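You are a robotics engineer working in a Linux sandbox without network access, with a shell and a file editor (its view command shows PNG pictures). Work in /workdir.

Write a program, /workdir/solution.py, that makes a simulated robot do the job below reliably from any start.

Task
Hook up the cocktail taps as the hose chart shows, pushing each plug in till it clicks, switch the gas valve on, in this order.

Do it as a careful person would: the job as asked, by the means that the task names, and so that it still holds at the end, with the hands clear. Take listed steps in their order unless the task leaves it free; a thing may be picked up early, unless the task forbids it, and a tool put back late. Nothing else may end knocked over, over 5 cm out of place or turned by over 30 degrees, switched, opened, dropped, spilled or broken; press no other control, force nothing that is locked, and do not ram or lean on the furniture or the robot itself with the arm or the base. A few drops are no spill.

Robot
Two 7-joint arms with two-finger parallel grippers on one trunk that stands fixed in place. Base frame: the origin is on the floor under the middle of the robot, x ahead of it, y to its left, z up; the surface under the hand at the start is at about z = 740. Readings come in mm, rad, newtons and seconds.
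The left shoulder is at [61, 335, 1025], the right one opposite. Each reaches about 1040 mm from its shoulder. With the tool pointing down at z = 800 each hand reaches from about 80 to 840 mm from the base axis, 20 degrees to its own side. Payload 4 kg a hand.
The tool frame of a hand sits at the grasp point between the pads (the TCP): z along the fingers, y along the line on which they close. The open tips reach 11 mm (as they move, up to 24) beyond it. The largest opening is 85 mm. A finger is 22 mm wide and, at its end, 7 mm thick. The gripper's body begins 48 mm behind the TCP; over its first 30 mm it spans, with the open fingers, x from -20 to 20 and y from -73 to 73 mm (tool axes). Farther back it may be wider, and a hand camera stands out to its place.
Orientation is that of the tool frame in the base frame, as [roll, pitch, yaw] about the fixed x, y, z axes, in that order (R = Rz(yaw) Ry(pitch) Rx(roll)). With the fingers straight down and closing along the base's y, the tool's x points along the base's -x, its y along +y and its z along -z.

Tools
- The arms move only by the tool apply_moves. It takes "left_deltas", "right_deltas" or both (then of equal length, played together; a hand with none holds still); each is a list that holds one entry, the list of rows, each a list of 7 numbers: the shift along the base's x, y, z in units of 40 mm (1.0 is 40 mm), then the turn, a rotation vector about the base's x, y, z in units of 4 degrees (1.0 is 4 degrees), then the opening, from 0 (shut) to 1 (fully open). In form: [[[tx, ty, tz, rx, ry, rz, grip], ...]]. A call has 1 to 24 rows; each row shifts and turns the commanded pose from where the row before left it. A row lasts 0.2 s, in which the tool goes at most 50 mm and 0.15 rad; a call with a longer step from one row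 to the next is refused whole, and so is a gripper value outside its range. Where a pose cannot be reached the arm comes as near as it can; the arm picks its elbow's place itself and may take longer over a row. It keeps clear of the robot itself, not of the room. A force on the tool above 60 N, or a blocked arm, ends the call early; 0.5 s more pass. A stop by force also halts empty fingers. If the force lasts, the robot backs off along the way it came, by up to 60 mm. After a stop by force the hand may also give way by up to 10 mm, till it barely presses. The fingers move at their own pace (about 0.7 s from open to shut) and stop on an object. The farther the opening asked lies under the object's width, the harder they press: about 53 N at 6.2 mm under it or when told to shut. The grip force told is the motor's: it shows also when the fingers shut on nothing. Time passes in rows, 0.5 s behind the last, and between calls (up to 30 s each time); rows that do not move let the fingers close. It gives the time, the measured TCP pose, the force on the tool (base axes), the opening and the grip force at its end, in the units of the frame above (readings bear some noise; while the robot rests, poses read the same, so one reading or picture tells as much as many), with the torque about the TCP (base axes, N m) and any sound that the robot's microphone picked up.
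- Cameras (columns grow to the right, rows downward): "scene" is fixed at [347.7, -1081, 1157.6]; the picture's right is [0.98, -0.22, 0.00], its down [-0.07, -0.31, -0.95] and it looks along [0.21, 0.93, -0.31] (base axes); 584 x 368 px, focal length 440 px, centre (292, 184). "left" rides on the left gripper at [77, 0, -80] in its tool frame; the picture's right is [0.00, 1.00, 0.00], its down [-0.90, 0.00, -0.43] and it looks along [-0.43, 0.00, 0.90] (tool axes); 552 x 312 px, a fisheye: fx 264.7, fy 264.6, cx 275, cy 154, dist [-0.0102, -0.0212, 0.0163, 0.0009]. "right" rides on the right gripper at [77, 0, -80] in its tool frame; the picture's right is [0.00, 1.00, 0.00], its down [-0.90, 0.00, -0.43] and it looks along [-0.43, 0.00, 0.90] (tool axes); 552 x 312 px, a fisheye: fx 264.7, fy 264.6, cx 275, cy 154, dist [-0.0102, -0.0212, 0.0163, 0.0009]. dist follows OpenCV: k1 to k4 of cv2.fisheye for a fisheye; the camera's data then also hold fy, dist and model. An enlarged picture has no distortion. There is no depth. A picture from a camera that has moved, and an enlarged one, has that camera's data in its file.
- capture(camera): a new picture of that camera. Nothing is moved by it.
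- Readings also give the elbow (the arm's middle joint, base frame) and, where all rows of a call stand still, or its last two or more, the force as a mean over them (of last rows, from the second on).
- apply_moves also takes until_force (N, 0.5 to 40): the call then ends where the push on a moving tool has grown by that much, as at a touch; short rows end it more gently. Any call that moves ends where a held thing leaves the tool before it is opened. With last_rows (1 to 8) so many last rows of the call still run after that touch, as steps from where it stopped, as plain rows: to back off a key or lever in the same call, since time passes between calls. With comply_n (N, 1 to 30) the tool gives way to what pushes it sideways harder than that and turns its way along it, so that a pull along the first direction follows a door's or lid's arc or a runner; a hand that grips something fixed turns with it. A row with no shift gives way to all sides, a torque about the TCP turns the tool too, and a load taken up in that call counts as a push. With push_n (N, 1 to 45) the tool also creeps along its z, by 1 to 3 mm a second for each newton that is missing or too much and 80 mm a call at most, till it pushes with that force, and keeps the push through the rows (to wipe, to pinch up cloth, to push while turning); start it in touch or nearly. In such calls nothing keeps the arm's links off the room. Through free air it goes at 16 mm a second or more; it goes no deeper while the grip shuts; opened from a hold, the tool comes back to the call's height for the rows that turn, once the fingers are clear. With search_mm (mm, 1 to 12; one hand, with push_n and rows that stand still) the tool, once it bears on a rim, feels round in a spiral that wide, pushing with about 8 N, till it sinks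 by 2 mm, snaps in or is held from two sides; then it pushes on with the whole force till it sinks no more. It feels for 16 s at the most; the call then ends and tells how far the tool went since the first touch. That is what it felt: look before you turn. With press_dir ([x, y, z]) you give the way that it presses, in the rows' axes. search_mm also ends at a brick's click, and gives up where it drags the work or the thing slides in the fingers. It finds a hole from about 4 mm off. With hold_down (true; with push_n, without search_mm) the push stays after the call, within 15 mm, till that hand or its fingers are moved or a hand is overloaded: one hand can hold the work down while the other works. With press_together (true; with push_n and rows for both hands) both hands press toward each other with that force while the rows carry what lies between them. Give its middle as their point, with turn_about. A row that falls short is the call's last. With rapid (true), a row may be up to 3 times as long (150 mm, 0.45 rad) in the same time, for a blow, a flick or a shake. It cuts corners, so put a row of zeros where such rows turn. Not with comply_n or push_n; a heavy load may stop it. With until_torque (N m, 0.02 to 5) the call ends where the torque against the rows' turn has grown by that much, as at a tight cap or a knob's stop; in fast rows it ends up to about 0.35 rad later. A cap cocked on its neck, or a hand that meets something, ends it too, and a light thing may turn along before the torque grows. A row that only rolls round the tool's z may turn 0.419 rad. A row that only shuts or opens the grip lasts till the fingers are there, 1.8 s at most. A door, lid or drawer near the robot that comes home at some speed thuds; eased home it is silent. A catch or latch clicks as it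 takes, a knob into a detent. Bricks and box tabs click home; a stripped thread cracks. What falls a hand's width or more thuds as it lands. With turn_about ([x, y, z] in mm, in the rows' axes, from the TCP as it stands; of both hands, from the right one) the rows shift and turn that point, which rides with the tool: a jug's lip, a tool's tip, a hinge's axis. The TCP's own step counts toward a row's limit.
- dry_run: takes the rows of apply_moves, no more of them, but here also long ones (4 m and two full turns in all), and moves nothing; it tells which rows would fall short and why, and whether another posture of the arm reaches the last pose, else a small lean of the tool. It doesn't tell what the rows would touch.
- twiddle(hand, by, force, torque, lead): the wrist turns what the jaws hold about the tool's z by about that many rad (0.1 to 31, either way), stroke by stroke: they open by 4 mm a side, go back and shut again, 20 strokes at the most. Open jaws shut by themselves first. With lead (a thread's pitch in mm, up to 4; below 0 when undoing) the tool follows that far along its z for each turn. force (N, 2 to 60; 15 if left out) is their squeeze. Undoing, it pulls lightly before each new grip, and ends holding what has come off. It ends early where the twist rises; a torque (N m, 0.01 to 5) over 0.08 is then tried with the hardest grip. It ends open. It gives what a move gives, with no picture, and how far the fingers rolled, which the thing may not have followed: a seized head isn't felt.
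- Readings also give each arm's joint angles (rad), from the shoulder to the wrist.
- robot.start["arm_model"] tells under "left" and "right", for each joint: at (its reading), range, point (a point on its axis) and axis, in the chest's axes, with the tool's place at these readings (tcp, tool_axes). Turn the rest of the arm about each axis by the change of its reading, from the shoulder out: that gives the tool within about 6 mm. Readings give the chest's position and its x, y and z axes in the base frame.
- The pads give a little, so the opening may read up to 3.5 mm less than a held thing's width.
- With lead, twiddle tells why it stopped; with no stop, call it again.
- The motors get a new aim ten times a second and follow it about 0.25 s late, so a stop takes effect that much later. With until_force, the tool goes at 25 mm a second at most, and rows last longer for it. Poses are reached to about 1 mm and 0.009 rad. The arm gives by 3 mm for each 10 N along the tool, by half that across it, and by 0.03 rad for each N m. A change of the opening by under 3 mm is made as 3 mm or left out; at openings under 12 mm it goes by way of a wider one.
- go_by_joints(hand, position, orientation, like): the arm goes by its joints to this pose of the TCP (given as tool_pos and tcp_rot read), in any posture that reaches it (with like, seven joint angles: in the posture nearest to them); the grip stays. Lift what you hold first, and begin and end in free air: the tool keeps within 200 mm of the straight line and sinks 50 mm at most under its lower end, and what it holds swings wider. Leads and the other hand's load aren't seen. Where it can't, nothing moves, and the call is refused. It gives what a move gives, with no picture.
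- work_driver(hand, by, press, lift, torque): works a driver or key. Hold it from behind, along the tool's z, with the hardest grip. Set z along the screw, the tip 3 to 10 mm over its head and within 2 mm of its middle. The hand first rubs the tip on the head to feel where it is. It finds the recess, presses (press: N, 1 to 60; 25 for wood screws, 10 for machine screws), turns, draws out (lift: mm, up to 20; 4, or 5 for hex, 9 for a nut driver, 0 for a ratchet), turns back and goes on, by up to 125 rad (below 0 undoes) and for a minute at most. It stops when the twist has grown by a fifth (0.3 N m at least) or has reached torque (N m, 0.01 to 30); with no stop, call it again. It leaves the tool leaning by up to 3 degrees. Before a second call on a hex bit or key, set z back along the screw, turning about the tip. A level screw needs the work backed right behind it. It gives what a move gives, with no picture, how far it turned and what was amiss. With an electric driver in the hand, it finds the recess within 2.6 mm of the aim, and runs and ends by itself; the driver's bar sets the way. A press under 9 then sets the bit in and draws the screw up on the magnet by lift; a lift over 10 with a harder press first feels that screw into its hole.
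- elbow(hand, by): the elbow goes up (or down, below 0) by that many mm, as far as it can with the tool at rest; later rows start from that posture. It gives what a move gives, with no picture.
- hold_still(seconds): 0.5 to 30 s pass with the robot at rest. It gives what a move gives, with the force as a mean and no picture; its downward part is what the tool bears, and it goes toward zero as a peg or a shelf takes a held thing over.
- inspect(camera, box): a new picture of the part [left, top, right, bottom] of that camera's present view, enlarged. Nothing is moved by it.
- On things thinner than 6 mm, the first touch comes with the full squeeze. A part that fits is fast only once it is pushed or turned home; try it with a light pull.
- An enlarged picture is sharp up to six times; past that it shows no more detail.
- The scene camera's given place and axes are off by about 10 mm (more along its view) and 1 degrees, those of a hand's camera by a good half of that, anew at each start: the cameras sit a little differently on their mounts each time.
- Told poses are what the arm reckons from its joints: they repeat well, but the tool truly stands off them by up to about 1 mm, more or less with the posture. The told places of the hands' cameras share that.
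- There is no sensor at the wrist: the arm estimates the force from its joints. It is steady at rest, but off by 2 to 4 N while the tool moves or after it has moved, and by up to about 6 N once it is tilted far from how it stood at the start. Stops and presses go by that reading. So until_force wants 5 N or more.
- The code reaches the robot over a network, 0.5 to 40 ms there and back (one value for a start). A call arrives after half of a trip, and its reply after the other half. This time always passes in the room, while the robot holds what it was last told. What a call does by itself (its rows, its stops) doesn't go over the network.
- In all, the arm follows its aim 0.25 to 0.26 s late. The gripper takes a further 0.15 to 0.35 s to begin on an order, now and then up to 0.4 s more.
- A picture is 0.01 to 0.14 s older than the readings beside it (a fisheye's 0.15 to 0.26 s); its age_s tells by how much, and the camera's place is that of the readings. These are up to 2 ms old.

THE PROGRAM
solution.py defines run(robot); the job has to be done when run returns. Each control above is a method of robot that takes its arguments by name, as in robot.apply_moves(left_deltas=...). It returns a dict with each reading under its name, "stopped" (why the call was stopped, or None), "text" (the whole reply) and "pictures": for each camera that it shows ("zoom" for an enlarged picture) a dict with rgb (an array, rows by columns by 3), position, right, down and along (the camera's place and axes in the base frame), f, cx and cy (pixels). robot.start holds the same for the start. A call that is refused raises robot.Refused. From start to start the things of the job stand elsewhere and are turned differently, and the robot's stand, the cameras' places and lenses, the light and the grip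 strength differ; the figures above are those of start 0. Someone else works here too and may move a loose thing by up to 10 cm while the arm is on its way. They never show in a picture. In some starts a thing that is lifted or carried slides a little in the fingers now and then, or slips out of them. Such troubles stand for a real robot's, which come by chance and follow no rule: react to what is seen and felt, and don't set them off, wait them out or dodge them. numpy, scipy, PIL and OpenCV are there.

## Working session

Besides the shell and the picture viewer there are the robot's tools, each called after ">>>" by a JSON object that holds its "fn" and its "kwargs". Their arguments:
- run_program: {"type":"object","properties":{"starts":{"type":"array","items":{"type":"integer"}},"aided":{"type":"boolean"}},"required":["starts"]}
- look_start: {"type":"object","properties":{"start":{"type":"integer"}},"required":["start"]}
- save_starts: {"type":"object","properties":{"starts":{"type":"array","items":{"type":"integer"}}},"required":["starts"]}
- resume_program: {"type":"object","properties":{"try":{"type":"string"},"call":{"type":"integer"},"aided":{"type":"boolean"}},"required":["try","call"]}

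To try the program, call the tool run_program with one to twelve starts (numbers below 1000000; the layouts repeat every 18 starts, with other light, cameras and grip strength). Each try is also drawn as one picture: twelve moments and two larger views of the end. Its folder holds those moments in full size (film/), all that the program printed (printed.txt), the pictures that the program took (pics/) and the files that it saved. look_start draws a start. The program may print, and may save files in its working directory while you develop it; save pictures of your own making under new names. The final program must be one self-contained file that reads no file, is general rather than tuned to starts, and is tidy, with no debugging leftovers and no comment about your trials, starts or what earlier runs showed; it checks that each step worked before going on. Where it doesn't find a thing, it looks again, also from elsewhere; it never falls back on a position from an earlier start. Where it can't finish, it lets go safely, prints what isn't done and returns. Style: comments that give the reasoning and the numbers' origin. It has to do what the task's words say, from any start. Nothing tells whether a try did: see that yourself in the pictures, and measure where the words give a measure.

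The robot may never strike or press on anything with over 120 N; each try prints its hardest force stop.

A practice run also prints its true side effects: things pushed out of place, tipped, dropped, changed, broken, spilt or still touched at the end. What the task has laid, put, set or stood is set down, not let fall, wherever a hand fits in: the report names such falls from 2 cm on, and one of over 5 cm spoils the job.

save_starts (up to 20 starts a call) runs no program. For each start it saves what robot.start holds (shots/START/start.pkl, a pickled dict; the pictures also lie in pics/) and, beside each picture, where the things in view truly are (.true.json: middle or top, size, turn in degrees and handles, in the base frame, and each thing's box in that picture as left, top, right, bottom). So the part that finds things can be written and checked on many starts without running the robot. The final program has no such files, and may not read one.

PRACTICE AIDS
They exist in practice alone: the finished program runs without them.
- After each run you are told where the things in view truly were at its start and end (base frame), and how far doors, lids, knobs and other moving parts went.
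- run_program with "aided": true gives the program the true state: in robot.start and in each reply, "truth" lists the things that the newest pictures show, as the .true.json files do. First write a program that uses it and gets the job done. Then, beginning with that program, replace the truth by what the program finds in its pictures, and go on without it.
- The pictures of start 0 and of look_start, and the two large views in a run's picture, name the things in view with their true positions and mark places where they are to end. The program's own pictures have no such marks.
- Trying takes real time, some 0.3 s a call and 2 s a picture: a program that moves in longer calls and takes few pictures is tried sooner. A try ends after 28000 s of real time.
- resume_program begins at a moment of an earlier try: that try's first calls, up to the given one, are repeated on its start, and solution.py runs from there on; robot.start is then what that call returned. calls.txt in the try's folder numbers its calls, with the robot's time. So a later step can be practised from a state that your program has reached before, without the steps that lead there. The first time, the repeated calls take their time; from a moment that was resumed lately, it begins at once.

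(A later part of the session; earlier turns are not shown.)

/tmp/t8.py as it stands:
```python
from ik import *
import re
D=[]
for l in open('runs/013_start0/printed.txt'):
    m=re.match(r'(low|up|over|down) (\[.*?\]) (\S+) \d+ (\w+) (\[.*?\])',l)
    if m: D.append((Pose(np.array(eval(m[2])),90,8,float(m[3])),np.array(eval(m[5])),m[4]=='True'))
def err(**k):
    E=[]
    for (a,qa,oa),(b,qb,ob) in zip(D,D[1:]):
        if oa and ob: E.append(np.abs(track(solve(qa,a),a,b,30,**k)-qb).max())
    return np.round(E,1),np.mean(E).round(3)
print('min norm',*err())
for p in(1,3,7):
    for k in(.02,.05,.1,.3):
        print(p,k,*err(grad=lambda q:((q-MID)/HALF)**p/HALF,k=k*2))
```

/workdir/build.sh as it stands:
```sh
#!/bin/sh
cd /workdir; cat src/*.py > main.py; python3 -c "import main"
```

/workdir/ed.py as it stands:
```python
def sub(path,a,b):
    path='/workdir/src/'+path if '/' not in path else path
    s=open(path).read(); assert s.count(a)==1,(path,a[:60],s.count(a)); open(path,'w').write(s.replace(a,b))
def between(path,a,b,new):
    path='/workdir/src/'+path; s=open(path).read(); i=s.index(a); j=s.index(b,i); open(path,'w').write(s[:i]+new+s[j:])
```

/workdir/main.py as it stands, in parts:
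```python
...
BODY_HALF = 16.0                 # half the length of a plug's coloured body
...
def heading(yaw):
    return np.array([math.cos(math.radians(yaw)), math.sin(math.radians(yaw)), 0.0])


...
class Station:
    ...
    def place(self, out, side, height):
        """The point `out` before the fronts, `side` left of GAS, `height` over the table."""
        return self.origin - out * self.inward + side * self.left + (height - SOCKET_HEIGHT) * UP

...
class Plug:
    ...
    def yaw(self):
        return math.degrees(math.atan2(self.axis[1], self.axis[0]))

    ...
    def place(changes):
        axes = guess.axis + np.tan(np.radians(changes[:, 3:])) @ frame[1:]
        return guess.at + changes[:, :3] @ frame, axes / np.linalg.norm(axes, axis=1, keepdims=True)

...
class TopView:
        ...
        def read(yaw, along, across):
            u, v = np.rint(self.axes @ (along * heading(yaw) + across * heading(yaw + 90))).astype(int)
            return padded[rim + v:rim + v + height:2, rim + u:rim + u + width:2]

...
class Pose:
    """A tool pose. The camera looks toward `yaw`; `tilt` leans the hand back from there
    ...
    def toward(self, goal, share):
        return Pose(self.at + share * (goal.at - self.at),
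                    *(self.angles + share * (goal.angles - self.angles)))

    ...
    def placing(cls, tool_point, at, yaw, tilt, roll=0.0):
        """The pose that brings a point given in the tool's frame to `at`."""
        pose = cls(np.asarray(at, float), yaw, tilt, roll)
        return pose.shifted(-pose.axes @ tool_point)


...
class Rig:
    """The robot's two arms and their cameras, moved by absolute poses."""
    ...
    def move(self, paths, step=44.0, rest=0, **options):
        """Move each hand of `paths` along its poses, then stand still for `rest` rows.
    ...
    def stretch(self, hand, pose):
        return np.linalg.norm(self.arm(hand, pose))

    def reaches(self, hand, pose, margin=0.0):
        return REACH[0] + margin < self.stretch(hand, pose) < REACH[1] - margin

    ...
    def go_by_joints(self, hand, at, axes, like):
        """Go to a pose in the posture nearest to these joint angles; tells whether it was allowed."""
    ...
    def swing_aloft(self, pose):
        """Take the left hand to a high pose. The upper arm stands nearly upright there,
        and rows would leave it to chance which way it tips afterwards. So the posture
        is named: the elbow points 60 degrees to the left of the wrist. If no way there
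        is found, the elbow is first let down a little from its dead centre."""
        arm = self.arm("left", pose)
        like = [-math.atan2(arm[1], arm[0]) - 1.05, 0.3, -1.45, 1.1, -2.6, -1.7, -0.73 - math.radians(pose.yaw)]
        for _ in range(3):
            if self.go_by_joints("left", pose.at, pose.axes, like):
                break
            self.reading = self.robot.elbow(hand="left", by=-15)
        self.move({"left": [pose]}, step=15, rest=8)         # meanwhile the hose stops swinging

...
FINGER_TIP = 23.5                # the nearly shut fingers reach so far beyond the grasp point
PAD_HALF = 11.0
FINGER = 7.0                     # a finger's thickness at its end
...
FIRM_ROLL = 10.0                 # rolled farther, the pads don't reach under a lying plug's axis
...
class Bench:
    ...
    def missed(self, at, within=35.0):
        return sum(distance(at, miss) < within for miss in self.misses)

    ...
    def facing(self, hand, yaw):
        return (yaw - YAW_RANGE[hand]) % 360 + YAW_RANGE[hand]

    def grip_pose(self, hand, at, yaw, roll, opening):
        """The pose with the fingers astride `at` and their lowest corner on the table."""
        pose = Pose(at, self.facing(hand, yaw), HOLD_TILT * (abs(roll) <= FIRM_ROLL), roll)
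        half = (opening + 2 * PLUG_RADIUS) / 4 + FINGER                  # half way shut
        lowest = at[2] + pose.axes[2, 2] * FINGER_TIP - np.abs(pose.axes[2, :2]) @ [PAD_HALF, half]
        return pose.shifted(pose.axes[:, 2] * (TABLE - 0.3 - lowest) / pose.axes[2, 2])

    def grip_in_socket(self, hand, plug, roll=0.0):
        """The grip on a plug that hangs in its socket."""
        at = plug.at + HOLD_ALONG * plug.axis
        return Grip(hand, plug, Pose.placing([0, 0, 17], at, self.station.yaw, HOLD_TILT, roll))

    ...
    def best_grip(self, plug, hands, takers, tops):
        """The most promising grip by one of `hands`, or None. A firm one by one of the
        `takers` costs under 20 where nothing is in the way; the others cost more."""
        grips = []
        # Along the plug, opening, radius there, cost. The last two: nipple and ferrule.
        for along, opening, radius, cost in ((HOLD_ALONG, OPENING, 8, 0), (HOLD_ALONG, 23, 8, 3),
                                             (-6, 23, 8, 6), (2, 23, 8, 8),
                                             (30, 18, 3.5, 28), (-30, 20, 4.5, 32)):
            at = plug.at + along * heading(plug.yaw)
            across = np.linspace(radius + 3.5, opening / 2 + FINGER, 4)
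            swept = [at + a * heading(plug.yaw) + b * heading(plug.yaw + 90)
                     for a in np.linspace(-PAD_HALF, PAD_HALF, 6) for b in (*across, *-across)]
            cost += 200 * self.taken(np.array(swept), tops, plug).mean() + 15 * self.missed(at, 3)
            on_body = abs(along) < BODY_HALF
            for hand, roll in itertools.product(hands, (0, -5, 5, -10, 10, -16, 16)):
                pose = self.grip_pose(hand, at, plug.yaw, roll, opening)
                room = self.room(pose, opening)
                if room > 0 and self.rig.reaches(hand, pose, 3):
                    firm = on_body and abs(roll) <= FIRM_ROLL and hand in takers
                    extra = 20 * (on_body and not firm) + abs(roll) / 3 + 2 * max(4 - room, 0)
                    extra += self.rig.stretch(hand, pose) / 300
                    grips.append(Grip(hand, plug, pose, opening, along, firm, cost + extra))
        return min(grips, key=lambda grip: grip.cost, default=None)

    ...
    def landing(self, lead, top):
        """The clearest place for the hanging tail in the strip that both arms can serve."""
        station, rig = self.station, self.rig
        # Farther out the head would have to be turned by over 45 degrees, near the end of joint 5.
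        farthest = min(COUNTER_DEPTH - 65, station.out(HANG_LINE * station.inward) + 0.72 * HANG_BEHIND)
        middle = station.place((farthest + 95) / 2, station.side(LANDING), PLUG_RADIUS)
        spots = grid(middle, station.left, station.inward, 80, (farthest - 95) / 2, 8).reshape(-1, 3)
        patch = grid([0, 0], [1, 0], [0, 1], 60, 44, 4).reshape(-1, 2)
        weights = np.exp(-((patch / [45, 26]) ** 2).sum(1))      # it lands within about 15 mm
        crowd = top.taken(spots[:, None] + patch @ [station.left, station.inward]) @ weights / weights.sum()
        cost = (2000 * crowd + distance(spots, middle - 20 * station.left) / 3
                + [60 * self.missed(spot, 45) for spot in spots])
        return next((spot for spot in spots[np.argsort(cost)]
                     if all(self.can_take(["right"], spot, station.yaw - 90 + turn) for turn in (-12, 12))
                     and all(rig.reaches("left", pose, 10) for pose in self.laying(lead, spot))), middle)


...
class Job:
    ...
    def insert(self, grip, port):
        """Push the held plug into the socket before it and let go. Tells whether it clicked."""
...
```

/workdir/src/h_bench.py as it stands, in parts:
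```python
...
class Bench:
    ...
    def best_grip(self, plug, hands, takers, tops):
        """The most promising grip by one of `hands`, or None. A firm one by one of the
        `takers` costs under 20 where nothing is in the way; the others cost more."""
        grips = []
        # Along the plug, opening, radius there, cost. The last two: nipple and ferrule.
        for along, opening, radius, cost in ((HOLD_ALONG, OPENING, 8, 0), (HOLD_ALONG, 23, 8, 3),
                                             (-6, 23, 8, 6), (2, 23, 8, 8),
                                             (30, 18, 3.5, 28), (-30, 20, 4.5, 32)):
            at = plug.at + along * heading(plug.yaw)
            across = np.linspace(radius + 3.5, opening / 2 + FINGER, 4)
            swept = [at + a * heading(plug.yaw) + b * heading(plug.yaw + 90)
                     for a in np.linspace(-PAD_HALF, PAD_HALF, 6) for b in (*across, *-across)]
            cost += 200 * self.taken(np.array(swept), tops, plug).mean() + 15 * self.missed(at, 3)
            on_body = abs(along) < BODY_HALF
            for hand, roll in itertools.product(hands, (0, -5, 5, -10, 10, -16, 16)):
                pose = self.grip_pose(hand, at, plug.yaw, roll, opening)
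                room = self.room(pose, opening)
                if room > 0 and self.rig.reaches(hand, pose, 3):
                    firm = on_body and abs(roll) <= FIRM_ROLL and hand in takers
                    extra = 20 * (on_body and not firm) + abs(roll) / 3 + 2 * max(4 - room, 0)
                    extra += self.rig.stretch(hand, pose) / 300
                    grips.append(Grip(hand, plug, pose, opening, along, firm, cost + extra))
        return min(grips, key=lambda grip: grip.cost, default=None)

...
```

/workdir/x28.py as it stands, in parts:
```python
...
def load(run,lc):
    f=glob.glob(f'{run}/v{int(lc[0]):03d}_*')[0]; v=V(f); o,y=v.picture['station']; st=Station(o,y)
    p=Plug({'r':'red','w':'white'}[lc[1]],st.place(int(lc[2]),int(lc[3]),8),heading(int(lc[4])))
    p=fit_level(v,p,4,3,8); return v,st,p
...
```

```bash
cd /workdir && cat ed.py && cat > e1.py <<'EOF'
from ed import *
sub('h_bench.py','''            across = np.linspace(radius + 3.5, opening / 2 + FINGER, 4)
            swept = [at + a * heading(plug.yaw) + b * heading(plug.yaw + 90)
                     for a in np.linspace(-PAD_HALF, PAD_HALF, 6) for b in (*across, *-across)]
            cost += 200 * self.taken(np.array(swept), tops, plug).mean() + 15 * self.missed(at, 3)
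            on_body = abs(along) < BODY_HALF
            for hand, roll in itertools.product(hands, (0, -5, 5, -10, 10, -16, 16)):
                pose = self.grip_pose(hand, at, plug.yaw, roll, opening)
                room = self.room(pose, opening)
                if room > 0 and self.rig.reaches(hand, pose, 3):
                    firm = on_body and abs(roll) <= FIRM_ROLL and hand in takers
''','''            across = np.outer([1, -1], np.linspace(radius + 2.5, opening / 2 + FINGER, 5)).ravel()
            taken = self.taken(np.array([[at + a * heading(plug.yaw) + b * heading(plug.yaw + 90)
                                          for a in np.linspace(-PAD_HALF, PAD_HALF, 6)] for b in across]), tops, plug)
            cost += 200 * taken.mean() + 15 * self.missed(at, 3)
            # A hose between the open fingers would be carried off too, so they must shut above it.
            on_body, high = abs(along) < BODY_HALF, taken[np.abs(across) < opening / 2].any()
            for hand, roll in itertools.product(hands, (0, -5, 5, -10, 10, -16, 16)):
                pose = (self.high_grip_pose(hand, at, plug.yaw, roll) if high
                        else self.grip_pose(hand, at, plug.yaw, roll, opening))
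                room = self.room(pose, opening)
                if room > 0 and self.rig.reaches(hand, pose, 3):
                    firm = on_body and not high and abs(roll) <= FIRM_ROLL and hand in takers
''')
sub('h_bench.py','''    def grip_in_socket(self''','''    def high_grip_pose(self, hand, at, yaw, roll):
        """The pose with the finger tips just past the axis, near the top of a 7 mm hose."""
        return Pose.placing([0, 0, FINGER_TIP - 2.2], at, self.facing(hand, yaw), 0, roll)

    def grip_in_socket(self''')
EOF
python3 e1.py && ./build.sh && awk 'length>120' main.py | wc -l; grep -n "c19[0-9]" runs/026_start90005/log.txt | cut -c1-170; sed -n 186,197p runs/026_start90005/calls.txt | cut -c1-150; cat solution_dev.py; sed -n 120,200p dev.py
```

```text
def sub(path,a,b):
    path='/workdir/src/'+path if '/' not in path else path
    s=open(path).read(); assert s.count(a)==1,(path,a[:60],s.count(a)); open(path,'w').write(s.replace(a,b))
def between(path,a,b,new):
    path='/workdir/src/'+path; s=open(path).read(); i=s.index(a); j=s.index(b,i); open(path,'w').write(s[:i]+new+s[j:])
0
84:  421 c190  survey -> v46 <r 169,91 y90 s0.83> <r 71,-444 y-91 s0.83> <r 85,98 y76 s0.83> <r 128,-454 y-83 s0.83> <w 304,-507 y-136 s0.84> <w 93,-28 y84 s0.81>
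85:  421 c190  choose -> <w 93,-28 y84 s0.81>
86:  421 c190  clear_way -> False
87:  430 c192  look_closely -> v47 top <w 91,-27 y83 s0.77>
88:  435 c195  descend -> 1.2 (91.4,-31.0,25.5)
89:  437 c196  close_on -> [left a-2.0 o28.0 firm r0 c26] True gap 14.9
186 421.1 s apply_moves
187 421.1 s inspect
188 421.2 s inspect
189 421.2 s inspect
190 421.3 s inspect
191 429.6 s apply_moves
192 429.6 s inspect
193 431.4 s apply_moves
194 433.9 s apply_moves
195 435.2 s apply_moves
196 436.9 s apply_moves
197 441.2 s apply_moves
import sys; sys.path.insert(0,'/workdir')
import dev
def run(robot): dev.run(robot)
        r=sh(self,hand,by,**k); j=S['job']
        if sys._getframe(1).f_code.co_name=='one_hose' and 'until_force' in k: log('span %.1f'%distance(*[j.held_plug(g).at for g in j.held.values()]),self.force('right'))
        return r
    Rig.shift=shift
    g=Job.calibrate
    def calib(self):
        g(self)
        pickle.dump(dict(station=self.station,mount=self.rig.mount,links=self.links,lens=self.rig.lens,shoulder=self.rig.shoulder,start={k:v for k,v in robot.start.items() if k in('arm_model','pictures')}),open('state.pkl','wb'))
    Job.calibrate=calib
def run(robot,patch=None):
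    hook(robot); t=time.time()
    if patch: patch()
    try: main.run(robot)
    except Exception: traceback.print_exc(file=LOG); traceback.print_exc(limit=-2)
    j=S['job']; print('seated',sorted(j.bench.seated) if j.bench else None,'real',round(time.time()-t)); LOG.close()
```

```bash
cd /workdir && cat > e1.py <<'EOF'
from ed import *
sub('h_bench.py','''                    extra += self.rig.stretch(hand, pose) / 300
''','''                    extra += self.rig.stretch(hand, pose) / 300 + 2 * (hand not in takers)
''')
EOF
python3 e1.py && ./build.sh; for r in 26 37 540015 120; do grep -h -m1 -B2 -A6 "REFUSED go_by" runs/026_start$r/log.txt | cut -c1-230; echo; done; grep -h "swing_aloft" runs/026_*/log.txt | sed -E 's/ +/ /g' | cut -d' ' -f5- | sort | head -70 | awk '{printf "%s | ", $0; if (NR%2==0) print ""}'
```

```text
   69 c35  close_on -> [left a-2.0 o28.0 firm r0 c1] True gap 15.9
   96 c39  hang -> True (199.9,-0.3,584.7) g15.5 [-0.4,-0.1,-0.4,1.1,-3.0,-1.7,-1.6]
  100 c43  REFUSED go_by_joints it found no way there; nothing moved
  104 c45  REFUSED go_by_joints it found no way there; nothing moved
  106 c47  REFUSED go_by_joints it found no way there; nothing moved
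  111 c49  swing_aloft -> (209.2,-184.4,600.2) y60 r-27 [2.2,-0.2,1.1,1.1,-2.6,-1.8,-1.9]
  119 c51  lay_down -> v17 None (198.9,326.2,99.7) [1.7,-0.9,1.9,1.8,-2.0,-1.2,-1.6]
  133 c55  put_down -> <w 170,195 y84 s0.72>
  133 c55  poise left

   65 c35  close_on -> [left a-2.0 o28.0 firm r0 c1] True gap 16.0
   93 c39  hang -> True (199.8,-0.0,585.9) g16.0 [0.0,-0.0,-0.5,1.0,-2.8,-1.8,-2.0]
   97 c43  REFUSED go_by_joints it found no way there; nothing moved
  102 c45  REFUSED go_by_joints it found no way there; nothing moved
  103 c47  REFUSED go_by_joints it found no way there; nothing moved
  107 c49  swing_aloft -> (208.5,-54.4,600.1) y69 r-27 [2.3,-0.3,1.0,1.1,-2.4,-1.9,-2.1]
  115 c51  lay_down -> v17 None (200.7,452.5,100.6) [1.7,-1.1,1.7,1.7,-1.9,-1.4,-1.7]
  133 c55  put_down -> <w 159,195 y86 s0.65>
  133 c55  poise left

  165 c69  look_closely -> v20 None <w 90,-135 y-85 s0.74>
  198 c75  hang -> True (98.8,0.9,585.1) g14.9 [-0.2,-0.1,-0.5,1.1,-2.9,-1.7,-1.8]
  203 c79  REFUSED go_by_joints it found no way there; nothing moved
  207 c81  REFUSED go_by_joints it found no way there; nothing moved
  209 c83  REFUSED go_by_joints it found no way there; nothing moved
  213 c85  swing_aloft -> (109.2,-98.7,602.2) y56 r-27 [2.2,-0.4,0.9,1.1,-2.4,-1.8,-1.9]
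  221 c87  lay_down -> v21 None (100.3,415.7,99.6) [1.7,-1.1,1.7,1.7,-1.9,-1.4,-1.6]
  238 c91  put_down -> <w 90,195 y83 s0.76>
  238 c91  poise left

  111 c50  close_on -> [left a-2.0 o28.0 firm r0 c1] True gap 16.0
  145 c54  hang -> True (148.4,-0.3,585.3) g15.4 [0.4,0.1,-0.4,1.0,-2.7,-1.8,-2.2]
  147 c57  REFUSED go_by_joints it found no way there; nothing moved
  156 c60  swing_aloft -> (158.2,19.2,600.4) y57 r-27 [-1.1,0.3,-2.1,1.1,-2.6,-1.8,-1.8]
  164 c62  lay_down -> v22 (209.7,1.8,7.9) (148.6,530.1,99.6) [-1.4,1.0,-1.3,1.6,-2.0,-1.3,-1.5]
  167 c64  watch_tail -> v23 <w 199,-1 y-96 s0.83>
  172 c66  look_closely -> v24 top <w 200,-1 y-95 s0.76>
  178 c69  descend -> 0.8 (199.9,3.6,25.0)
  179 c70  close_on -> [right a-2.0 o28.0 firm r0 c2] True gap 15.7

-> (104.1,-15.0,600.4) y90 r-30 [0.1,0.4,-1.1,0.7,-2.2,-1.9,-2.2] | -> (105.2,-63.7,599.4) y90 r-36 [0.2,0.4,-1.1,0.8,-2.2,-1.8,-2.4] | 
-> (105.8,-98.3,598.8) y90 r-39 [0.1,0.4,-1.1,0.8,-2.1,-1.7,-2.3] | -> (106.0,-148.9,602.3) y90 r-27 [0.1,0.2,-1.1,0.8,-2.4,-2.0,-2.4] | 
-> (107.0,-195.5,600.3) y87 r-27 [0.4,0.3,-0.9,0.8,-2.3,-2.0,-2.4] | -> (107.9,-127.6,600.6) y70 r-27 [-0.6,0.1,-1.5,1.0,-2.7,-1.8,-1.9] | 
-> (108.0,-178.9,600.7) y66 r-27 [-0.2,0.2,-1.3,0.9,-2.5,-1.8,-2.0] | -> (108.0,-226.4,600.5) y66 r-27 [0.2,0.3,-1.2,0.8,-2.4,-1.9,-2.1] | 
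-> (108.0,-89.4,600.4) y79 r-27 [-0.2,0.2,-1.3,0.9,-2.5,-1.9,-2.2] | -> (108.1,-175.7,600.5) y70 r-27 [-0.1,0.2,-1.3,0.9,-2.5,-1.9,-2.1] | 
-> (108.2,-146.5,601.1) y45 r-27 [-0.4,0.2,-1.4,0.9,-2.7,-1.7,-1.7] | -> (108.6,-150.6,602.8) y51 r-27 [-0.8,0.2,-1.7,1.0,-2.8,-1.7,-1.6] | 
-> (108.6,-59.3,600.5) y70 r-27 [-0.2,0.2,-1.3,0.9,-2.5,-1.8,-2.1] | -> (108.7,-117.6,600.5) y70 r-27 [-0.2,0.2,-1.3,0.9,-2.5,-1.8,-2.1] | 
-> (108.7,-66.8,600.0) y70 r-27 [-0.2,0.2,-1.3,0.9,-2.5,-1.8,-2.1] | -> (108.7,-97.3,600.4) y79 r-27 [-0.2,0.2,-1.3,0.9,-2.5,-1.9,-2.2] | 
-> (108.9,-63.4,601.6) y79 r-27 [0.0,0.2,-1.2,0.9,-2.4,-1.9,-2.3] | -> (109.2,-60.0,600.2) y70 r-27 [-0.2,0.2,-1.3,0.9,-2.5,-1.8,-2.1] | 
-> (109.2,-98.7,602.2) y56 r-27 [2.2,-0.4,0.9,1.1,-2.4,-1.8,-1.9] | -> (109.3,-175.9,602.4) y66 r-27 [0.2,0.3,-1.2,0.8,-2.4,-1.9,-2.1] | 
-> (120.7,-90.2,600.8) y90 r-33 [0.1,0.3,-1.1,0.8,-2.2,-1.9,-2.3] | -> (136.1,-129.6,599.6) y90 r-33 [0.3,0.3,-1.0,0.8,-2.2,-1.9,-2.4] | 
-> (146.1,-104.3,600.2) y90 r-30 [0.5,0.3,-0.9,0.8,-2.3,-2.0,-2.5] | -> (152.9,-104.1,600.2) y90 r-33 [0.4,0.4,-1.0,0.7,-2.2,-2.0,-2.4] | 
-> (153.0,-133.2,600.4) y90 r-27 [-0.4,0.1,-1.3,1.0,-2.5,-1.9,-2.2] | -> (153.4,-122.3,598.5) y90 r-36 [0.2,0.4,-1.0,0.8,-2.2,-1.8,-2.4] | 
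-> (153.7,-103.9,599.4) y90 r-36 [0.3,0.3,-1.0,0.8,-2.1,-1.9,-2.5] | -> (156.8,-63.1,600.5) y83 r-27 [0.1,0.2,-1.2,0.9,-2.4,-2.0,-2.3] | 
-> (158.2,19.2,600.4) y57 r-27 [-1.1,0.3,-2.1,1.1,-2.6,-1.8,-1.8] | -> (158.4,-61.6,600.5) y66 r-27 [-0.3,0.2,-1.4,1.0,-2.6,-1.8,-2.0] | 
-> (158.5,-64.0,600.4) y61 r-27 [-0.4,0.2,-1.5,1.0,-2.6,-1.8,-1.9] | -> (158.7,-253.3,600.4) y62 r-27 [-0.0,0.2,-1.3,0.9,-2.5,-1.8,-2.0] | 
-> (159.2,-230.7,600.4) y52 r-27 [-0.5,0.2,-1.6,1.0,-2.6,-1.7,-1.8] | -> (159.4,-174.6,600.3) y75 r-27 [-0.5,0.1,-1.4,1.0,-2.6,-1.8,-2.0] | 
-> (159.6,-114.2,600.3) y90 r-30 [0.2,0.3,-1.1,0.8,-2.2,-2.0,-2.4] | -> (159.8,-70.4,600.4) y90 r-30 [0.2,0.3,-1.1,0.8,-2.2,-2.0,-2.4] | 
-> (160.2,-113.8,601.3) y90 r-30 [0.2,0.3,-1.1,0.8,-2.2,-2.0,-2.4] | -> (160.8,-230.3,601.3) y66 r-27 [-0.1,0.2,-1.3,0.9,-2.5,-1.8,-2.1] | 
-> (161.0,-95.9,599.4) y90 r-33 [0.4,0.3,-0.9,0.8,-2.2,-1.9,-2.4] | -> (161.4,-112.7,599.4) y90 r-36 [0.2,0.3,-1.1,0.8,-2.2,-1.8,-2.4] | 
-> (167.8,-63.1,600.0) y90 r-30 [0.2,0.3,-1.1,0.8,-2.2,-2.0,-2.4] | -> (182.9,-213.2,600.8) y90 r-27 [0.3,0.3,-1.0,0.8,-2.3,-2.0,-2.4] | 
-> (183.0,-105.0,600.4) y90 r-27 [0.2,0.3,-1.1,0.8,-2.3,-2.0,-2.4] | -> (183.1,-55.3,600.2) y90 r-27 [0.2,0.3,-1.1,0.8,-2.3,-2.0,-2.4] | 
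-> (183.4,-105.5,600.7) y90 r-27 [0.2,0.3,-1.1,0.8,-2.3,-2.0,-2.4] | -> (184.1,-115.2,599.5) y90 r-33 [0.2,0.3,-1.1,0.8,-2.2,-1.9,-2.4] | 
-> (206.8,-105.6,601.0) y90 r-27 [0.1,0.3,-1.2,0.8,-2.3,-2.0,-2.4] | -> (207.1,-113.9,600.6) y90 r-27 [0.2,0.3,-1.1,0.8,-2.3,-2.0,-2.4] | 
-> (207.3,-205.5,600.6) y90 r-27 [0.1,0.3,-1.2,0.8,-2.3,-2.0,-2.4] | -> (207.7,-55.1,600.6) y90 r-27 [0.1,0.3,-1.1,0.8,-2.3,-2.0,-2.4] | 
-> (208.0,-232.1,600.3) y60 r-27 [-0.3,0.2,-1.3,0.9,-2.6,-1.8,-1.9] | -> (208.1,-115.5,601.0) y73 r-27 [-0.1,0.2,-1.3,0.9,-2.5,-1.9,-2.2] | 
-> (208.1,-156.8,601.1) y86 r-27 [-0.3,0.1,-1.3,1.0,-2.5,-1.9,-2.2] | -> (208.2,-114.7,601.0) y90 r-27 [0.2,0.3,-1.1,0.8,-2.3,-2.0,-2.4] | 
-> (208.2,-205.0,600.7) y86 r-27 [0.1,0.2,-1.2,0.9,-2.4,-2.0,-2.4] | -> (208.4,-107.8,600.5) y73 r-27 [-0.2,0.2,-1.3,0.9,-2.5,-1.8,-2.1] | 
-> (208.5,-54.4,600.1) y69 r-27 [2.3,-0.3,1.0,1.1,-2.4,-1.9,-2.1] | -> (209.2,-184.4,600.2) y60 r-27 [2.2,-0.2,1.1,1.1,-2.6,-1.8,-1.9] | 
-> (211.9,-86.0,601.1) y60 r-27 [-0.2,0.2,-1.3,0.9,-2.6,-1.8,-1.9] | -> (224.9,-121.9,600.0) y90 r-30 [0.2,0.3,-1.1,0.8,-2.2,-2.0,-2.4] | 
-> (246.4,-77.6,600.3) y90 r-27 [-0.0,0.2,-1.2,0.9,-2.4,-2.0,-2.4] | -> (247.3,-130.3,599.8) y90 r-30 [0.3,0.3,-1.1,0.8,-2.2,-2.0,-2.5] | 
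-> (255.0,-113.4,600.7) y90 r-27 [0.2,0.3,-1.1,0.8,-2.3,-2.0,-2.4] | -> (255.4,-112.8,600.3) y90 r-27 [0.2,0.3,-1.1,0.8,-2.3,-2.0,-2.4] | 
-> (255.6,-10.2,601.2) y90 r-27 [-0.8,0.1,-1.5,1.0,-2.7,-1.8,-2.1] | 
```

```bash
cd /workdir && ls -lt t?.py | head -3; cat t8.py; grep -h "hang ->" runs/026_*/log.txt | sed -E 's/.*\((.*),5.*\[(.*)\]/\1 \2/' | awk '{split($2,a,","); if (a[2]<=0.05) printf "%s | ", $0}'
```

```text
-rw-r--r-- 1 agent agent 2695 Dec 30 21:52 tl.py
-rw-r--r-- 1 agent agent 3719 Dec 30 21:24 t5.py
-rw-r--r-- 1 agent agent 2046 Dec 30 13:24 t8.py
import sys, time
sys.path.insert(0,'/workdir')
from main import *
import dev
def run(robot):
    D=dev.hook(robot); rig=Rig(robot)
    import pickle; pickle.dump(robot.start['truth'],open('truth0.pkl','wb'))
    st=find_station(rig.start_views())
    ok=[rig.turn_wrist_over(h) for h in ('right','left')]
    print(ok,rig.reading['time_s'],rig.at('left'),rig.at('right'))
    mid=st.place(135,-310,520); h='left' if mid[1]>0 else 'right'
    rig.move({h:[Pose(mid,st.yaw,52)]},rest=1)
    D['tag']='chart'; v=rig.capture(h); p=chart_blocks(v,st); links=read_chart(rig.zoom(h,p[::20,::20]),st) if p is not None else None
    print(links==[(0, 2, 'red'), (1, 4, 'red'), (3, 6, 'white'), (5, 9, 'white'), (7, 8, 'white')],rig.reading[h+'_joint angles'])
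    D['tag']='calib'
    for out,sides,ht,tilt in ((130,(-60,-450),200,25),(70,(-170,-560),190,15),(130,(-230,-620),200,25)):
        rig.move({h:[Pose(st.place(out,s,ht),st.yaw,tilt)] for h,s in zip(HANDS,sides)},rest=3)
        for h in HANDS:
            rig.zoom(h,rig.at(h)+np.array([[11,55,11],[11,-55,11],[11,60,-20],[11,-60,-20],[60,0,40]])@rig.axes(h).T)
    D['tag']='survey'
    rig.move({h:[Pose(st.place(223,s,370),st.yaw)] for h,s in zip(HANDS,(-80,-620))},rest=2)
    for h,s in zip(HANDS,(-80,-620)):
        for a,b in ((s+340,s-20),(s+20,s-340)):
            rig.zoom(h,[st.place(o,y,8) for o in (10,360) for y in (a,b)])
    D['tag']='hover'
    P=dev.true_plugs(robot.start['truth'])
    for k in (0,2,3):
        pair={h:P[2*k+i] for i,h in enumerate(HANDS)}
        for h,p in pair.items(): rig.opening[h]=34
        paths={h:[Pose.placing(np.array([0,0,18+45]),p['c'],p['yaw'],10)] for h,p in pair.items()}
        paths={h:p for h,p in paths.items() if st.local(pair[h]['c'])[0]>70 and rig.reaches({h:p})}
        if not paths: continue
        paths={h:[p[0].shifted(60*UP),p[0]] for h,p in paths.items()}
        rig.move(paths,rest=3)
        for h in paths: rig.zoom(h,grid(pair[h]['c'],[1,0,0],[0,1,0],45,45,45))
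        rig.move({h:p[:1] for h,p in paths.items()})
219.7,0.0 0.1,0.0,-0.5,1.0,-2.7,-1.8,-2.0 | 191.8,120.6 -0.4,0.0,-0.5,1.0,-2.9,-1.7,-1.6 | 149.7,120.1 -0.7,-0.1,-0.8,1.1,-3.1,-1.7,-1.6 | 200.1,120.2 -0.5,-0.1,-0.7,1.1,-3.0,-1.7,-1.7 | 199.6,119.5 -0.4,-0.1,-0.6,1.1,-3.0,-1.7,-1.7 | 199.9,-0.3 -0.4,-0.1,-0.4,1.1,-3.0,-1.7,-1.6 | 168.8,0.7 -0.5,-0.0,-0.6,1.0,-3.0,-1.7,-1.6 | 164.2,0.2 -0.5,-0.0,-0.6,1.0,-3.0,-1.7,-1.7 | 192.0,0.4 -0.6,-0.1,-0.6,1.1,-3.1,-1.7,-1.6 | 150.4,0.8 -0.6,-0.1,-0.6,1.1,-3.1,-1.7,-1.6 | 139.4,0.3 -0.4,-0.1,-0.5,1.1,-3.0,-1.7,-1.6 | 149.7,-0.4 -0.1,-0.1,-0.2,1.1,-3.0,-1.7,-1.7 | 199.8,-0.0 0.0,-0.0,-0.5,1.0,-2.8,-1.8,-2.0 | 199.3,-0.1 -0.1,-0.0,-0.7,1.0,-2.8,-1.8,-2.0 | 183.9,120.6 -0.6,-0.1,-0.6,1.1,-3.1,-1.7,-1.5 | 99.3,-0.1 0.2,-0.0,-0.3,1.0,-2.8,-1.8,-2.0 | 99.7,0.3 0.1,-0.0,-0.4,1.0,-2.8,-1.8,-2.0 | 99.7,0.1 -0.2,-0.0,-0.8,1.0,-2.8,-1.8,-2.0 | 99.5,120.3 -0.4,-0.1,-0.4,1.1,-3.1,-1.7,-1.5 | 98.4,-0.4 -0.3,-0.1,-0.6,1.0,-2.9,-1.7,-1.8 | 98.8,0.9 -0.2,-0.1,-0.5,1.1,-2.9,-1.7,-1.8 | 98.6,0.9 -0.3,-0.1,-0.6,1.1,-2.9,-1.7,-1.8 | 98.3,0.3 -0.5,-0.1,-0.7,1.1,-3.0,-1.7,-1.8 | 98.9,-0.4 -0.7,-0.1,-0.8,1.1,-3.0,-1.7,-1.7 | 98.4,-0.5 -0.8,-0.1,-0.9,1.1,-3.1,-1.7,-1.7 | 199.2,0.4 -0.1,-0.0,-0.6,1.0,-2.8,-1.8,-2.0 | 199.8,0.4 -0.0,-0.0,-0.6,1.0,-2.8,-1.8,-2.0 | 182.6,0.2 -0.1,0.0,-0.6,1.0,-2.8,-1.8,-2.0 | 140.5,120.2 -0.5,0.0,-0.5,1.0,-3.0,-1.7,-1.6 | 220.5,120.7 -0.9,-0.1,-0.9,1.0,-3.1,-1.7,-1.5 | 99.9,120.5 -0.6,-0.1,-0.7,1.1,-3.0,-1.7,-1.7 | 
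```

```bash
cd /workdir && sed -n 38,50p runs/026_start26/calls.txt; cat > t9.py <<'EOF'
import sys, pickle
sys.path.insert(0,'/workdir')
from main import *
def run(robot):
    S=pickle.load(open('/workdir/runs/026_start26/state.pkl','rb')); st=S['station']
    now=dict(robot.start); robot.start.update(S['start']); rig=Rig(robot); rig.opening['left']=0; rig.yaw['left']=90
    J=lambda: np.round(rig.reading['left_joint angles'],2).tolist()
    p0=rig.pose('left'); print(p0,J())
    def like(pose,swing=1.05):
        arm=rig.arm('left',pose)
        return [-math.atan2(arm[1],arm[0])-swing,0.3,-1.45,1.1,-2.6,-1.7,-0.73-math.radians(pose.yaw)]
    goal=Pose(p0.at+st.place(209.2,-184.4,600.2)-st.place(199.9,-0.3,584.7),60,p0.tilt,-27)
    def go(name,pose,lk):
        ok=rig.go_by_joints('left',pose.at,pose.axes,lk); print(name,ok,J(),round(rig.reading['time_s'],1)); return ok
    for k in range(2):
        if go('goal',goal,like(goal)): return
    if go('same',p0,like(p0)) and go('goal',goal,like(goal)): return
    half=p0.toward(goal,.5)
    if go('half',half,like(half)) and go('goal',goal,like(goal)): return
    for sw in (0.8,1.3,0.5):
        if go(f'sw{sw}',goal,like(goal,sw)): return
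    g2=Pose(goal.at,75,goal.tilt,-27)
    if go('y75',g2,like(g2)): print(rig.move({'left':[goal]},step=15),J())
EOF
cat > solution.py <<'EOF'
import sys; sys.path.insert(0,'/workdir')
import t9
def run(robot): t9.run(robot)
EOF
```

```text
38 90.2 s apply_moves
39 96.0 s apply_moves
40 98.3 s apply_moves
41 98.3 s inspect
42 100.2 s apply_moves
43 104.4 s elbow
44 105.8 s elbow
45 106.9 s elbow
46 111.4 s apply_moves
47 116.7 s apply_moves
48 119.4 s apply_moves
49 125.9 s apply_moves
50 130.0 s apply_moves
```

>>> {"fn": "resume_program", "kwargs": {"try": "026_start26", "call": 42}}

```text
start 26: the program ran to its end; ended at 104 s after 9 calls; force stops 0; side effects: dr plug4a is still touched; picture: runs/027_start26/film.png
truly, at the start (base frame, mm): red hose middle [514.0, 153.0, 744.0]; red plug middle [517.0, 431.0, 748.0], turned -1.0 degrees; red plug middle [512.0, -124.0, 748.0], turned -1.0 degrees; red hose middle [562.0, 64.0, 744.0]; red plug middle [578.0, 341.0, 748.0], turned -4.0 degrees; red plug middle [545.0, -213.0, 748.0], turned -4.0 degrees; white hose middle [474.0, -1.0, 744.0]; white plug middle [469.0, 276.0, 748.0], turned 1.0 degrees; white plug middle [479.0, -279.0, 748.0], turned -18.0 degrees; white hose middle [404.0, -27.0, 744.0]; white plug middle [403.0, 251.0, 748.0], turned 0.0 degrees; white plug middle [404.0, -304.0, 748.0], turned -20.0 degrees; white hose middle [356.0, 51.0, 744.0]; white plug middle [381.0, 327.0, 748.0], turned -5.0 degrees; white plug middle [330.0, -226.0, 748.0], turned -26.0 degrees; gas valve middle [656.0, 340.0, 876.0], turned to 0.0 degrees (shut 0.0, open 90.0)
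truly, at the end (base frame, mm): red hose middle [514.0, 153.0, 744.0]; red plug middle [517.0, 431.0, 748.0], turned -1.0 degrees; red plug middle [512.0, -124.0, 748.0], turned -1.0 degrees; red hose middle [562.0, 64.0, 744.0]; red plug middle [578.0, 341.0, 748.0], turned -4.0 degrees; red plug middle [545.0, -213.0, 748.0], turned -4.0 degrees; white hose middle [474.0, -1.0, 744.0]; white plug middle [469.0, 276.0, 748.0], turned 1.0 degrees; white plug middle [479.0, -279.0, 748.0], turned -18.0 degrees; white hose middle [404.0, -27.0, 744.0]; white plug middle [403.0, 251.0, 748.0], turned 0.0 degrees; white plug middle [404.0, -304.0, 748.0], turned -180.0 degrees; white hose middle [368.0, 59.0, 1122.0]; white plug middle [414.0, 154.0, 1341.0], turned -26.0 degrees; white plug middle [359.0, 40.0, 846.0], turned -148.0 degrees; gas valve middle [656.0, 340.0, 876.0], turned to 0.0 degrees (shut 0.0, open 90.0)
truly, parts that move: gas valve turns from 0 (shut) to 90 (open) degrees: 0 at the start, 0 to 0 on the way, 0 at the end
Pose(at=array([ 412. ,  335.2, 1340.1]), yaw=np.float64(89.863354556545), tilt=np.float64(7.739793482958829), roll=np.float64(-27.264545957468613)) [-0.41, -0.12, -0.43, 1.11, -3.04, -1.68, -1.6]
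goal False [-0.41, -0.12, -0.43, 1.11, -3.04, -1.68, -1.6] 100.2
goal False [-0.41, -0.12, -0.43, 1.11, -3.04, -1.68, -1.6] 100.2
same False [-0.41, -0.12, -0.43, 1.11, -3.04, -1.68, -1.6] 100.2
half False [-0.41, -0.12, -0.43, 1.11, -3.04, -1.68, -1.6] 100.2
sw0.8 False [-0.41, -0.12, -0.43, 1.11, -3.04, -1.68, -1.6] 100.2
sw1.3 False [-0.41, -0.12, -0.43, 1.11, -3.04, -1.68, -1.6] 100.2
sw0.5 False [-0.41, -0.12, -0.43, 1.11, -3.04, -1.68, -1.6] 100.2
y75 True [-0.27, 0.16, -1.34, 0.89, -2.53, -1.89, -2.09] 103.4
True [-0.7, 0.13, -1.6, 0.94, -2.71, -1.77, -1.77]
```

```bash
cd /workdir && cat > t9.py <<'EOF'
import sys, pickle
sys.path.insert(0,'/workdir')
from main import *
CASES={'37':((199.8,-0.0,585.9),(208.5,-54.4,600.1),69),'540015':((98.8,0.9,585.1),(109.2,-98.7,602.2),56),'120':((148.4,-0.3,585.3),(158.2,19.2,600.4),57)}
def run(robot):
    name=open('/workdir/probe.txt').read().strip()
    S=pickle.load(open(f'/workdir/runs/026_start{name}/state.pkl','rb')); st=S['station']
    robot.start.update(S['start']); rig=Rig(robot); rig.opening['left']=0; rig.yaw['left']=90
    J=lambda: np.round(rig.reading['left_joint angles'],2).tolist()
    p0=rig.pose('left'); print(p0.at,J())
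    def like(pose,swing=1.05):
        arm=rig.arm('left',pose)
        return [-math.atan2(arm[1],arm[0])-swing,0.3,-1.45,1.1,-2.6,-1.7,-0.73-math.radians(pose.yaw)]
    a,b,y=CASES[name]
    goal=Pose(st.place(*b),y,p0.tilt,-27)
    for yaw in (y,(y+90)/2,90):
        g=Pose(goal.at,yaw,goal.tilt,-27)
        ok=rig.go_by_joints('left',g.at,g.axes,like(g)); print(yaw,ok,J())
        if ok: print(rig.move({'left':[goal]},step=15),J()); break
EOF
echo 37 > probe.txt
```

```text
(no output)
```

>>> {"fn": "resume_program", "kwargs": {"try": "026_start37", "call": 42}}

```text
start 37: the program ran to its end; ended at 102 s after 2 calls; force stops 0; side effects: dr plug4a is still touched; picture: runs/028_start37/film.png
truly, at the start (base frame, mm): red hose middle [558.0, -121.0, 744.0]; red plug middle [540.0, 155.0, 748.0], turned 3.0 degrees; red plug middle [575.0, -398.0, 748.0], turned 3.0 degrees; red hose middle [435.0, -79.0, 744.0]; red plug middle [435.0, 198.0, 748.0], turned 4.0 degrees; red plug middle [444.0, -357.0, 748.0], turned 4.0 degrees; white hose middle [479.0, 37.0, 746.0]; white plug middle [508.0, 313.0, 748.0], turned 175.0 degrees; white plug middle [407.0, -227.0, 748.0], turned -43.0 degrees; white hose middle [465.0, -154.0, 744.0]; white plug middle [459.0, 123.0, 748.0], turned 0.0 degrees; white plug middle [464.0, -430.0, 748.0], turned -5.0 degrees; white hose middle [342.0, -12.0, 744.0]; white plug middle [357.0, 265.0, 748.0], turned -3.0 degrees; white plug middle [327.0, -290.0, 748.0], turned -24.0 degrees; gas valve middle [656.0, 240.0, 876.0], turned to 0.0 degrees (shut 0.0, open 90.0)
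truly, at the end (base frame, mm): red hose middle [558.0, -121.0, 744.0]; red plug middle [540.0, 155.0, 748.0], turned 3.0 degrees; red plug middle [575.0, -398.0, 748.0], turned 3.0 degrees; red hose middle [435.0, -79.0, 744.0]; red plug middle [435.0, 198.0, 748.0], turned 1.0 degrees; red plug middle [444.0, -357.0, 748.0], turned 3.0 degrees; white hose middle [479.0, 37.0, 746.0]; white plug middle [508.0, 313.0, 748.0], turned 175.0 degrees; white plug middle [407.0, -227.0, 748.0], turned -43.0 degrees; white hose middle [465.0, -154.0, 744.0]; white plug middle [459.0, 123.0, 748.0], turned 0.0 degrees; white plug middle [464.0, -430.0, 748.0], turned -5.0 degrees; white hose middle [390.0, 93.0, 1107.0]; white plug middle [421.0, 190.0, 1325.0], turned -20.0 degrees; white plug middle [388.0, 79.0, 831.0], turned -134.0 degrees; gas valve middle [656.0, 240.0, 876.0], turned to 0.0 degrees (shut 0.0, open 90.0)
truly, parts that move: gas valve turns from 0 (shut) to 90 (open) degrees: 0 at the start, 0 to 0 on the way, 0 at the end
[ 411.8  235.  1341.2] [0.05, -0.01, -0.51, 1.02, -2.77, -1.79, -2.02]
69 True [-1.04, 0.11, -1.82, 1.03, -2.72, -1.73, -1.84]
True [-1.03, 0.11, -1.81, 1.02, -2.73, -1.73, -1.84]
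```

```bash
cd /workdir && echo 540015 > probe.txt; sed -n 76,80p runs/026_start540015/calls.txt
```

```text
76 200.6 s apply_moves
77 200.6 s inspect
78 202.9 s apply_moves
79 207.4 s elbow
80 208.7 s elbow
```

>>> {"fn": "resume_program", "kwargs": {"try": "026_start540015", "call": 78}}

```text
start 540015: the program ran to its end; ended at 208 s after 4 calls; force stops 0; side effects: dr plug4a is still touched; picture: runs/029_start540015/film.png
truly, at the start (base frame, mm): red hose middle [475.0, -47.0, 744.0]; red plug middle [477.0, 230.0, 748.0], turned -1.0 degrees; red plug middle [473.0, -325.0, 748.0], turned -1.0 degrees; red hose middle [319.0, 7.0, 746.0]; red plug middle [284.0, 281.0, 748.0], turned -180.0 degrees; red plug middle [394.0, -259.0, 749.0], turned -6.0 degrees; white hose middle [375.0, 44.0, 744.0]; white plug middle [383.0, 321.0, 748.0], turned -2.0 degrees; white plug middle [366.0, -234.0, 748.0], turned 1.0 degrees; white hose middle [299.0, -181.0, 746.0]; white plug middle [335.0, 92.0, 748.0], turned -31.0 degrees; white plug middle [309.0, -457.0, 748.0], turned -175.0 degrees; white hose middle [238.0, -63.0, 744.0]; white plug middle [230.0, 215.0, 748.0], turned 1.0 degrees; white plug middle [245.0, -340.0, 748.0], turned -14.0 degrees; gas valve middle [556.0, 290.0, 876.0], turned to 0.0 degrees (shut 0.0, open 90.0)
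truly, at the end (base frame, mm): red hose middle [475.0, -47.0, 744.0]; red plug middle [477.0, 230.0, 748.0], turned -1.0 degrees; red plug middle [473.0, -325.0, 748.0], turned -1.0 degrees; red hose middle [321.0, 7.0, 747.0]; red plug middle [285.0, 281.0, 748.0], turned -177.0 degrees; red plug middle [397.0, -259.0, 749.0], turned 5.0 degrees; white hose middle [406.0, 42.0, 744.0]; white plug middle [387.0, 315.0, 748.0], turned -166.0 degrees; white plug middle [365.0, -230.0, 748.0], turned -15.0 degrees; white hose middle [300.0, -180.0, 746.0]; white plug middle [335.0, 93.0, 748.0], turned -27.0 degrees; white plug middle [309.0, -457.0, 748.0], turned -175.0 degrees; white hose middle [373.0, 104.0, 1107.0]; white plug middle [422.0, 194.0, 1324.0], turned -33.0 degrees; white plug middle [369.0, 91.0, 831.0], turned -160.0 degrees; gas valve middle [556.0, 290.0, 876.0], turned to 0.0 degrees (shut 0.0, open 90.0)
truly, parts that move: gas valve turns from 0 (shut) to 90 (open) degrees: 0 at the start, 0 to 0 on the way, 0 at the end
[ 410.5  286.2 1342.2] [-0.23, -0.09, -0.5, 1.07, -2.92, -1.72, -1.8]
56 False [-0.23, -0.09, -0.5, 1.07, -2.92, -1.72, -1.8]
73.0 False [-0.23, -0.09, -0.5, 1.07, -2.92, -1.72, -1.8]
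90 True [-0.33, 0.15, -1.32, 0.94, -2.49, -1.92, -2.27]
True [0.6, -0.08, 0.15, 1.08, -3.05, -1.66, -1.44]
```

```bash
cd /workdir && cat > e1.py <<'EOF'
from ed import *
between('g_rig.py','''        is named: the elbow points 60''','''        self.move({"left": [pose]}, step=15, rest=8)''','''        is named: the elbow points 60 degrees to the left of the wrist. If no way there
        is found, a pose nearby will do that has the wrist farther from the shoulder."""
        for share in (0, 0.2, 0.5, 1):
            near = pose.toward(Pose(pose.at + [30, 0, 0], 90, pose.tilt, pose.roll), share)
            arm = self.arm("left", near)
            like = [-math.atan2(arm[1], arm[0]) - 1.05, 0.3, -1.45, 1.1, -2.6, -1.7, -0.73 - math.radians(near.yaw)]
            if self.go_by_joints("left", near.at, near.axes, like):
                break
''')
sub('h_bench.py','''turned by over 45 degrees, near the end of joint 5.''','''turned by over 45 degrees, with the wrist over the shoulder.''')
EOF
python3 e1.py && ./build.sh; awk 'length>120' main.py; cp solution_dev.py solution.py; ./py mock.py "range(18)" 0 1 2>&1 | tail -5 | cut -c1-250
```

```text
15 ok 613 near 417
All hoses are in and the gas is on.
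16 ok 632 near 418
All hoses are in and the gas is on.
17 ok 608 near 418
```

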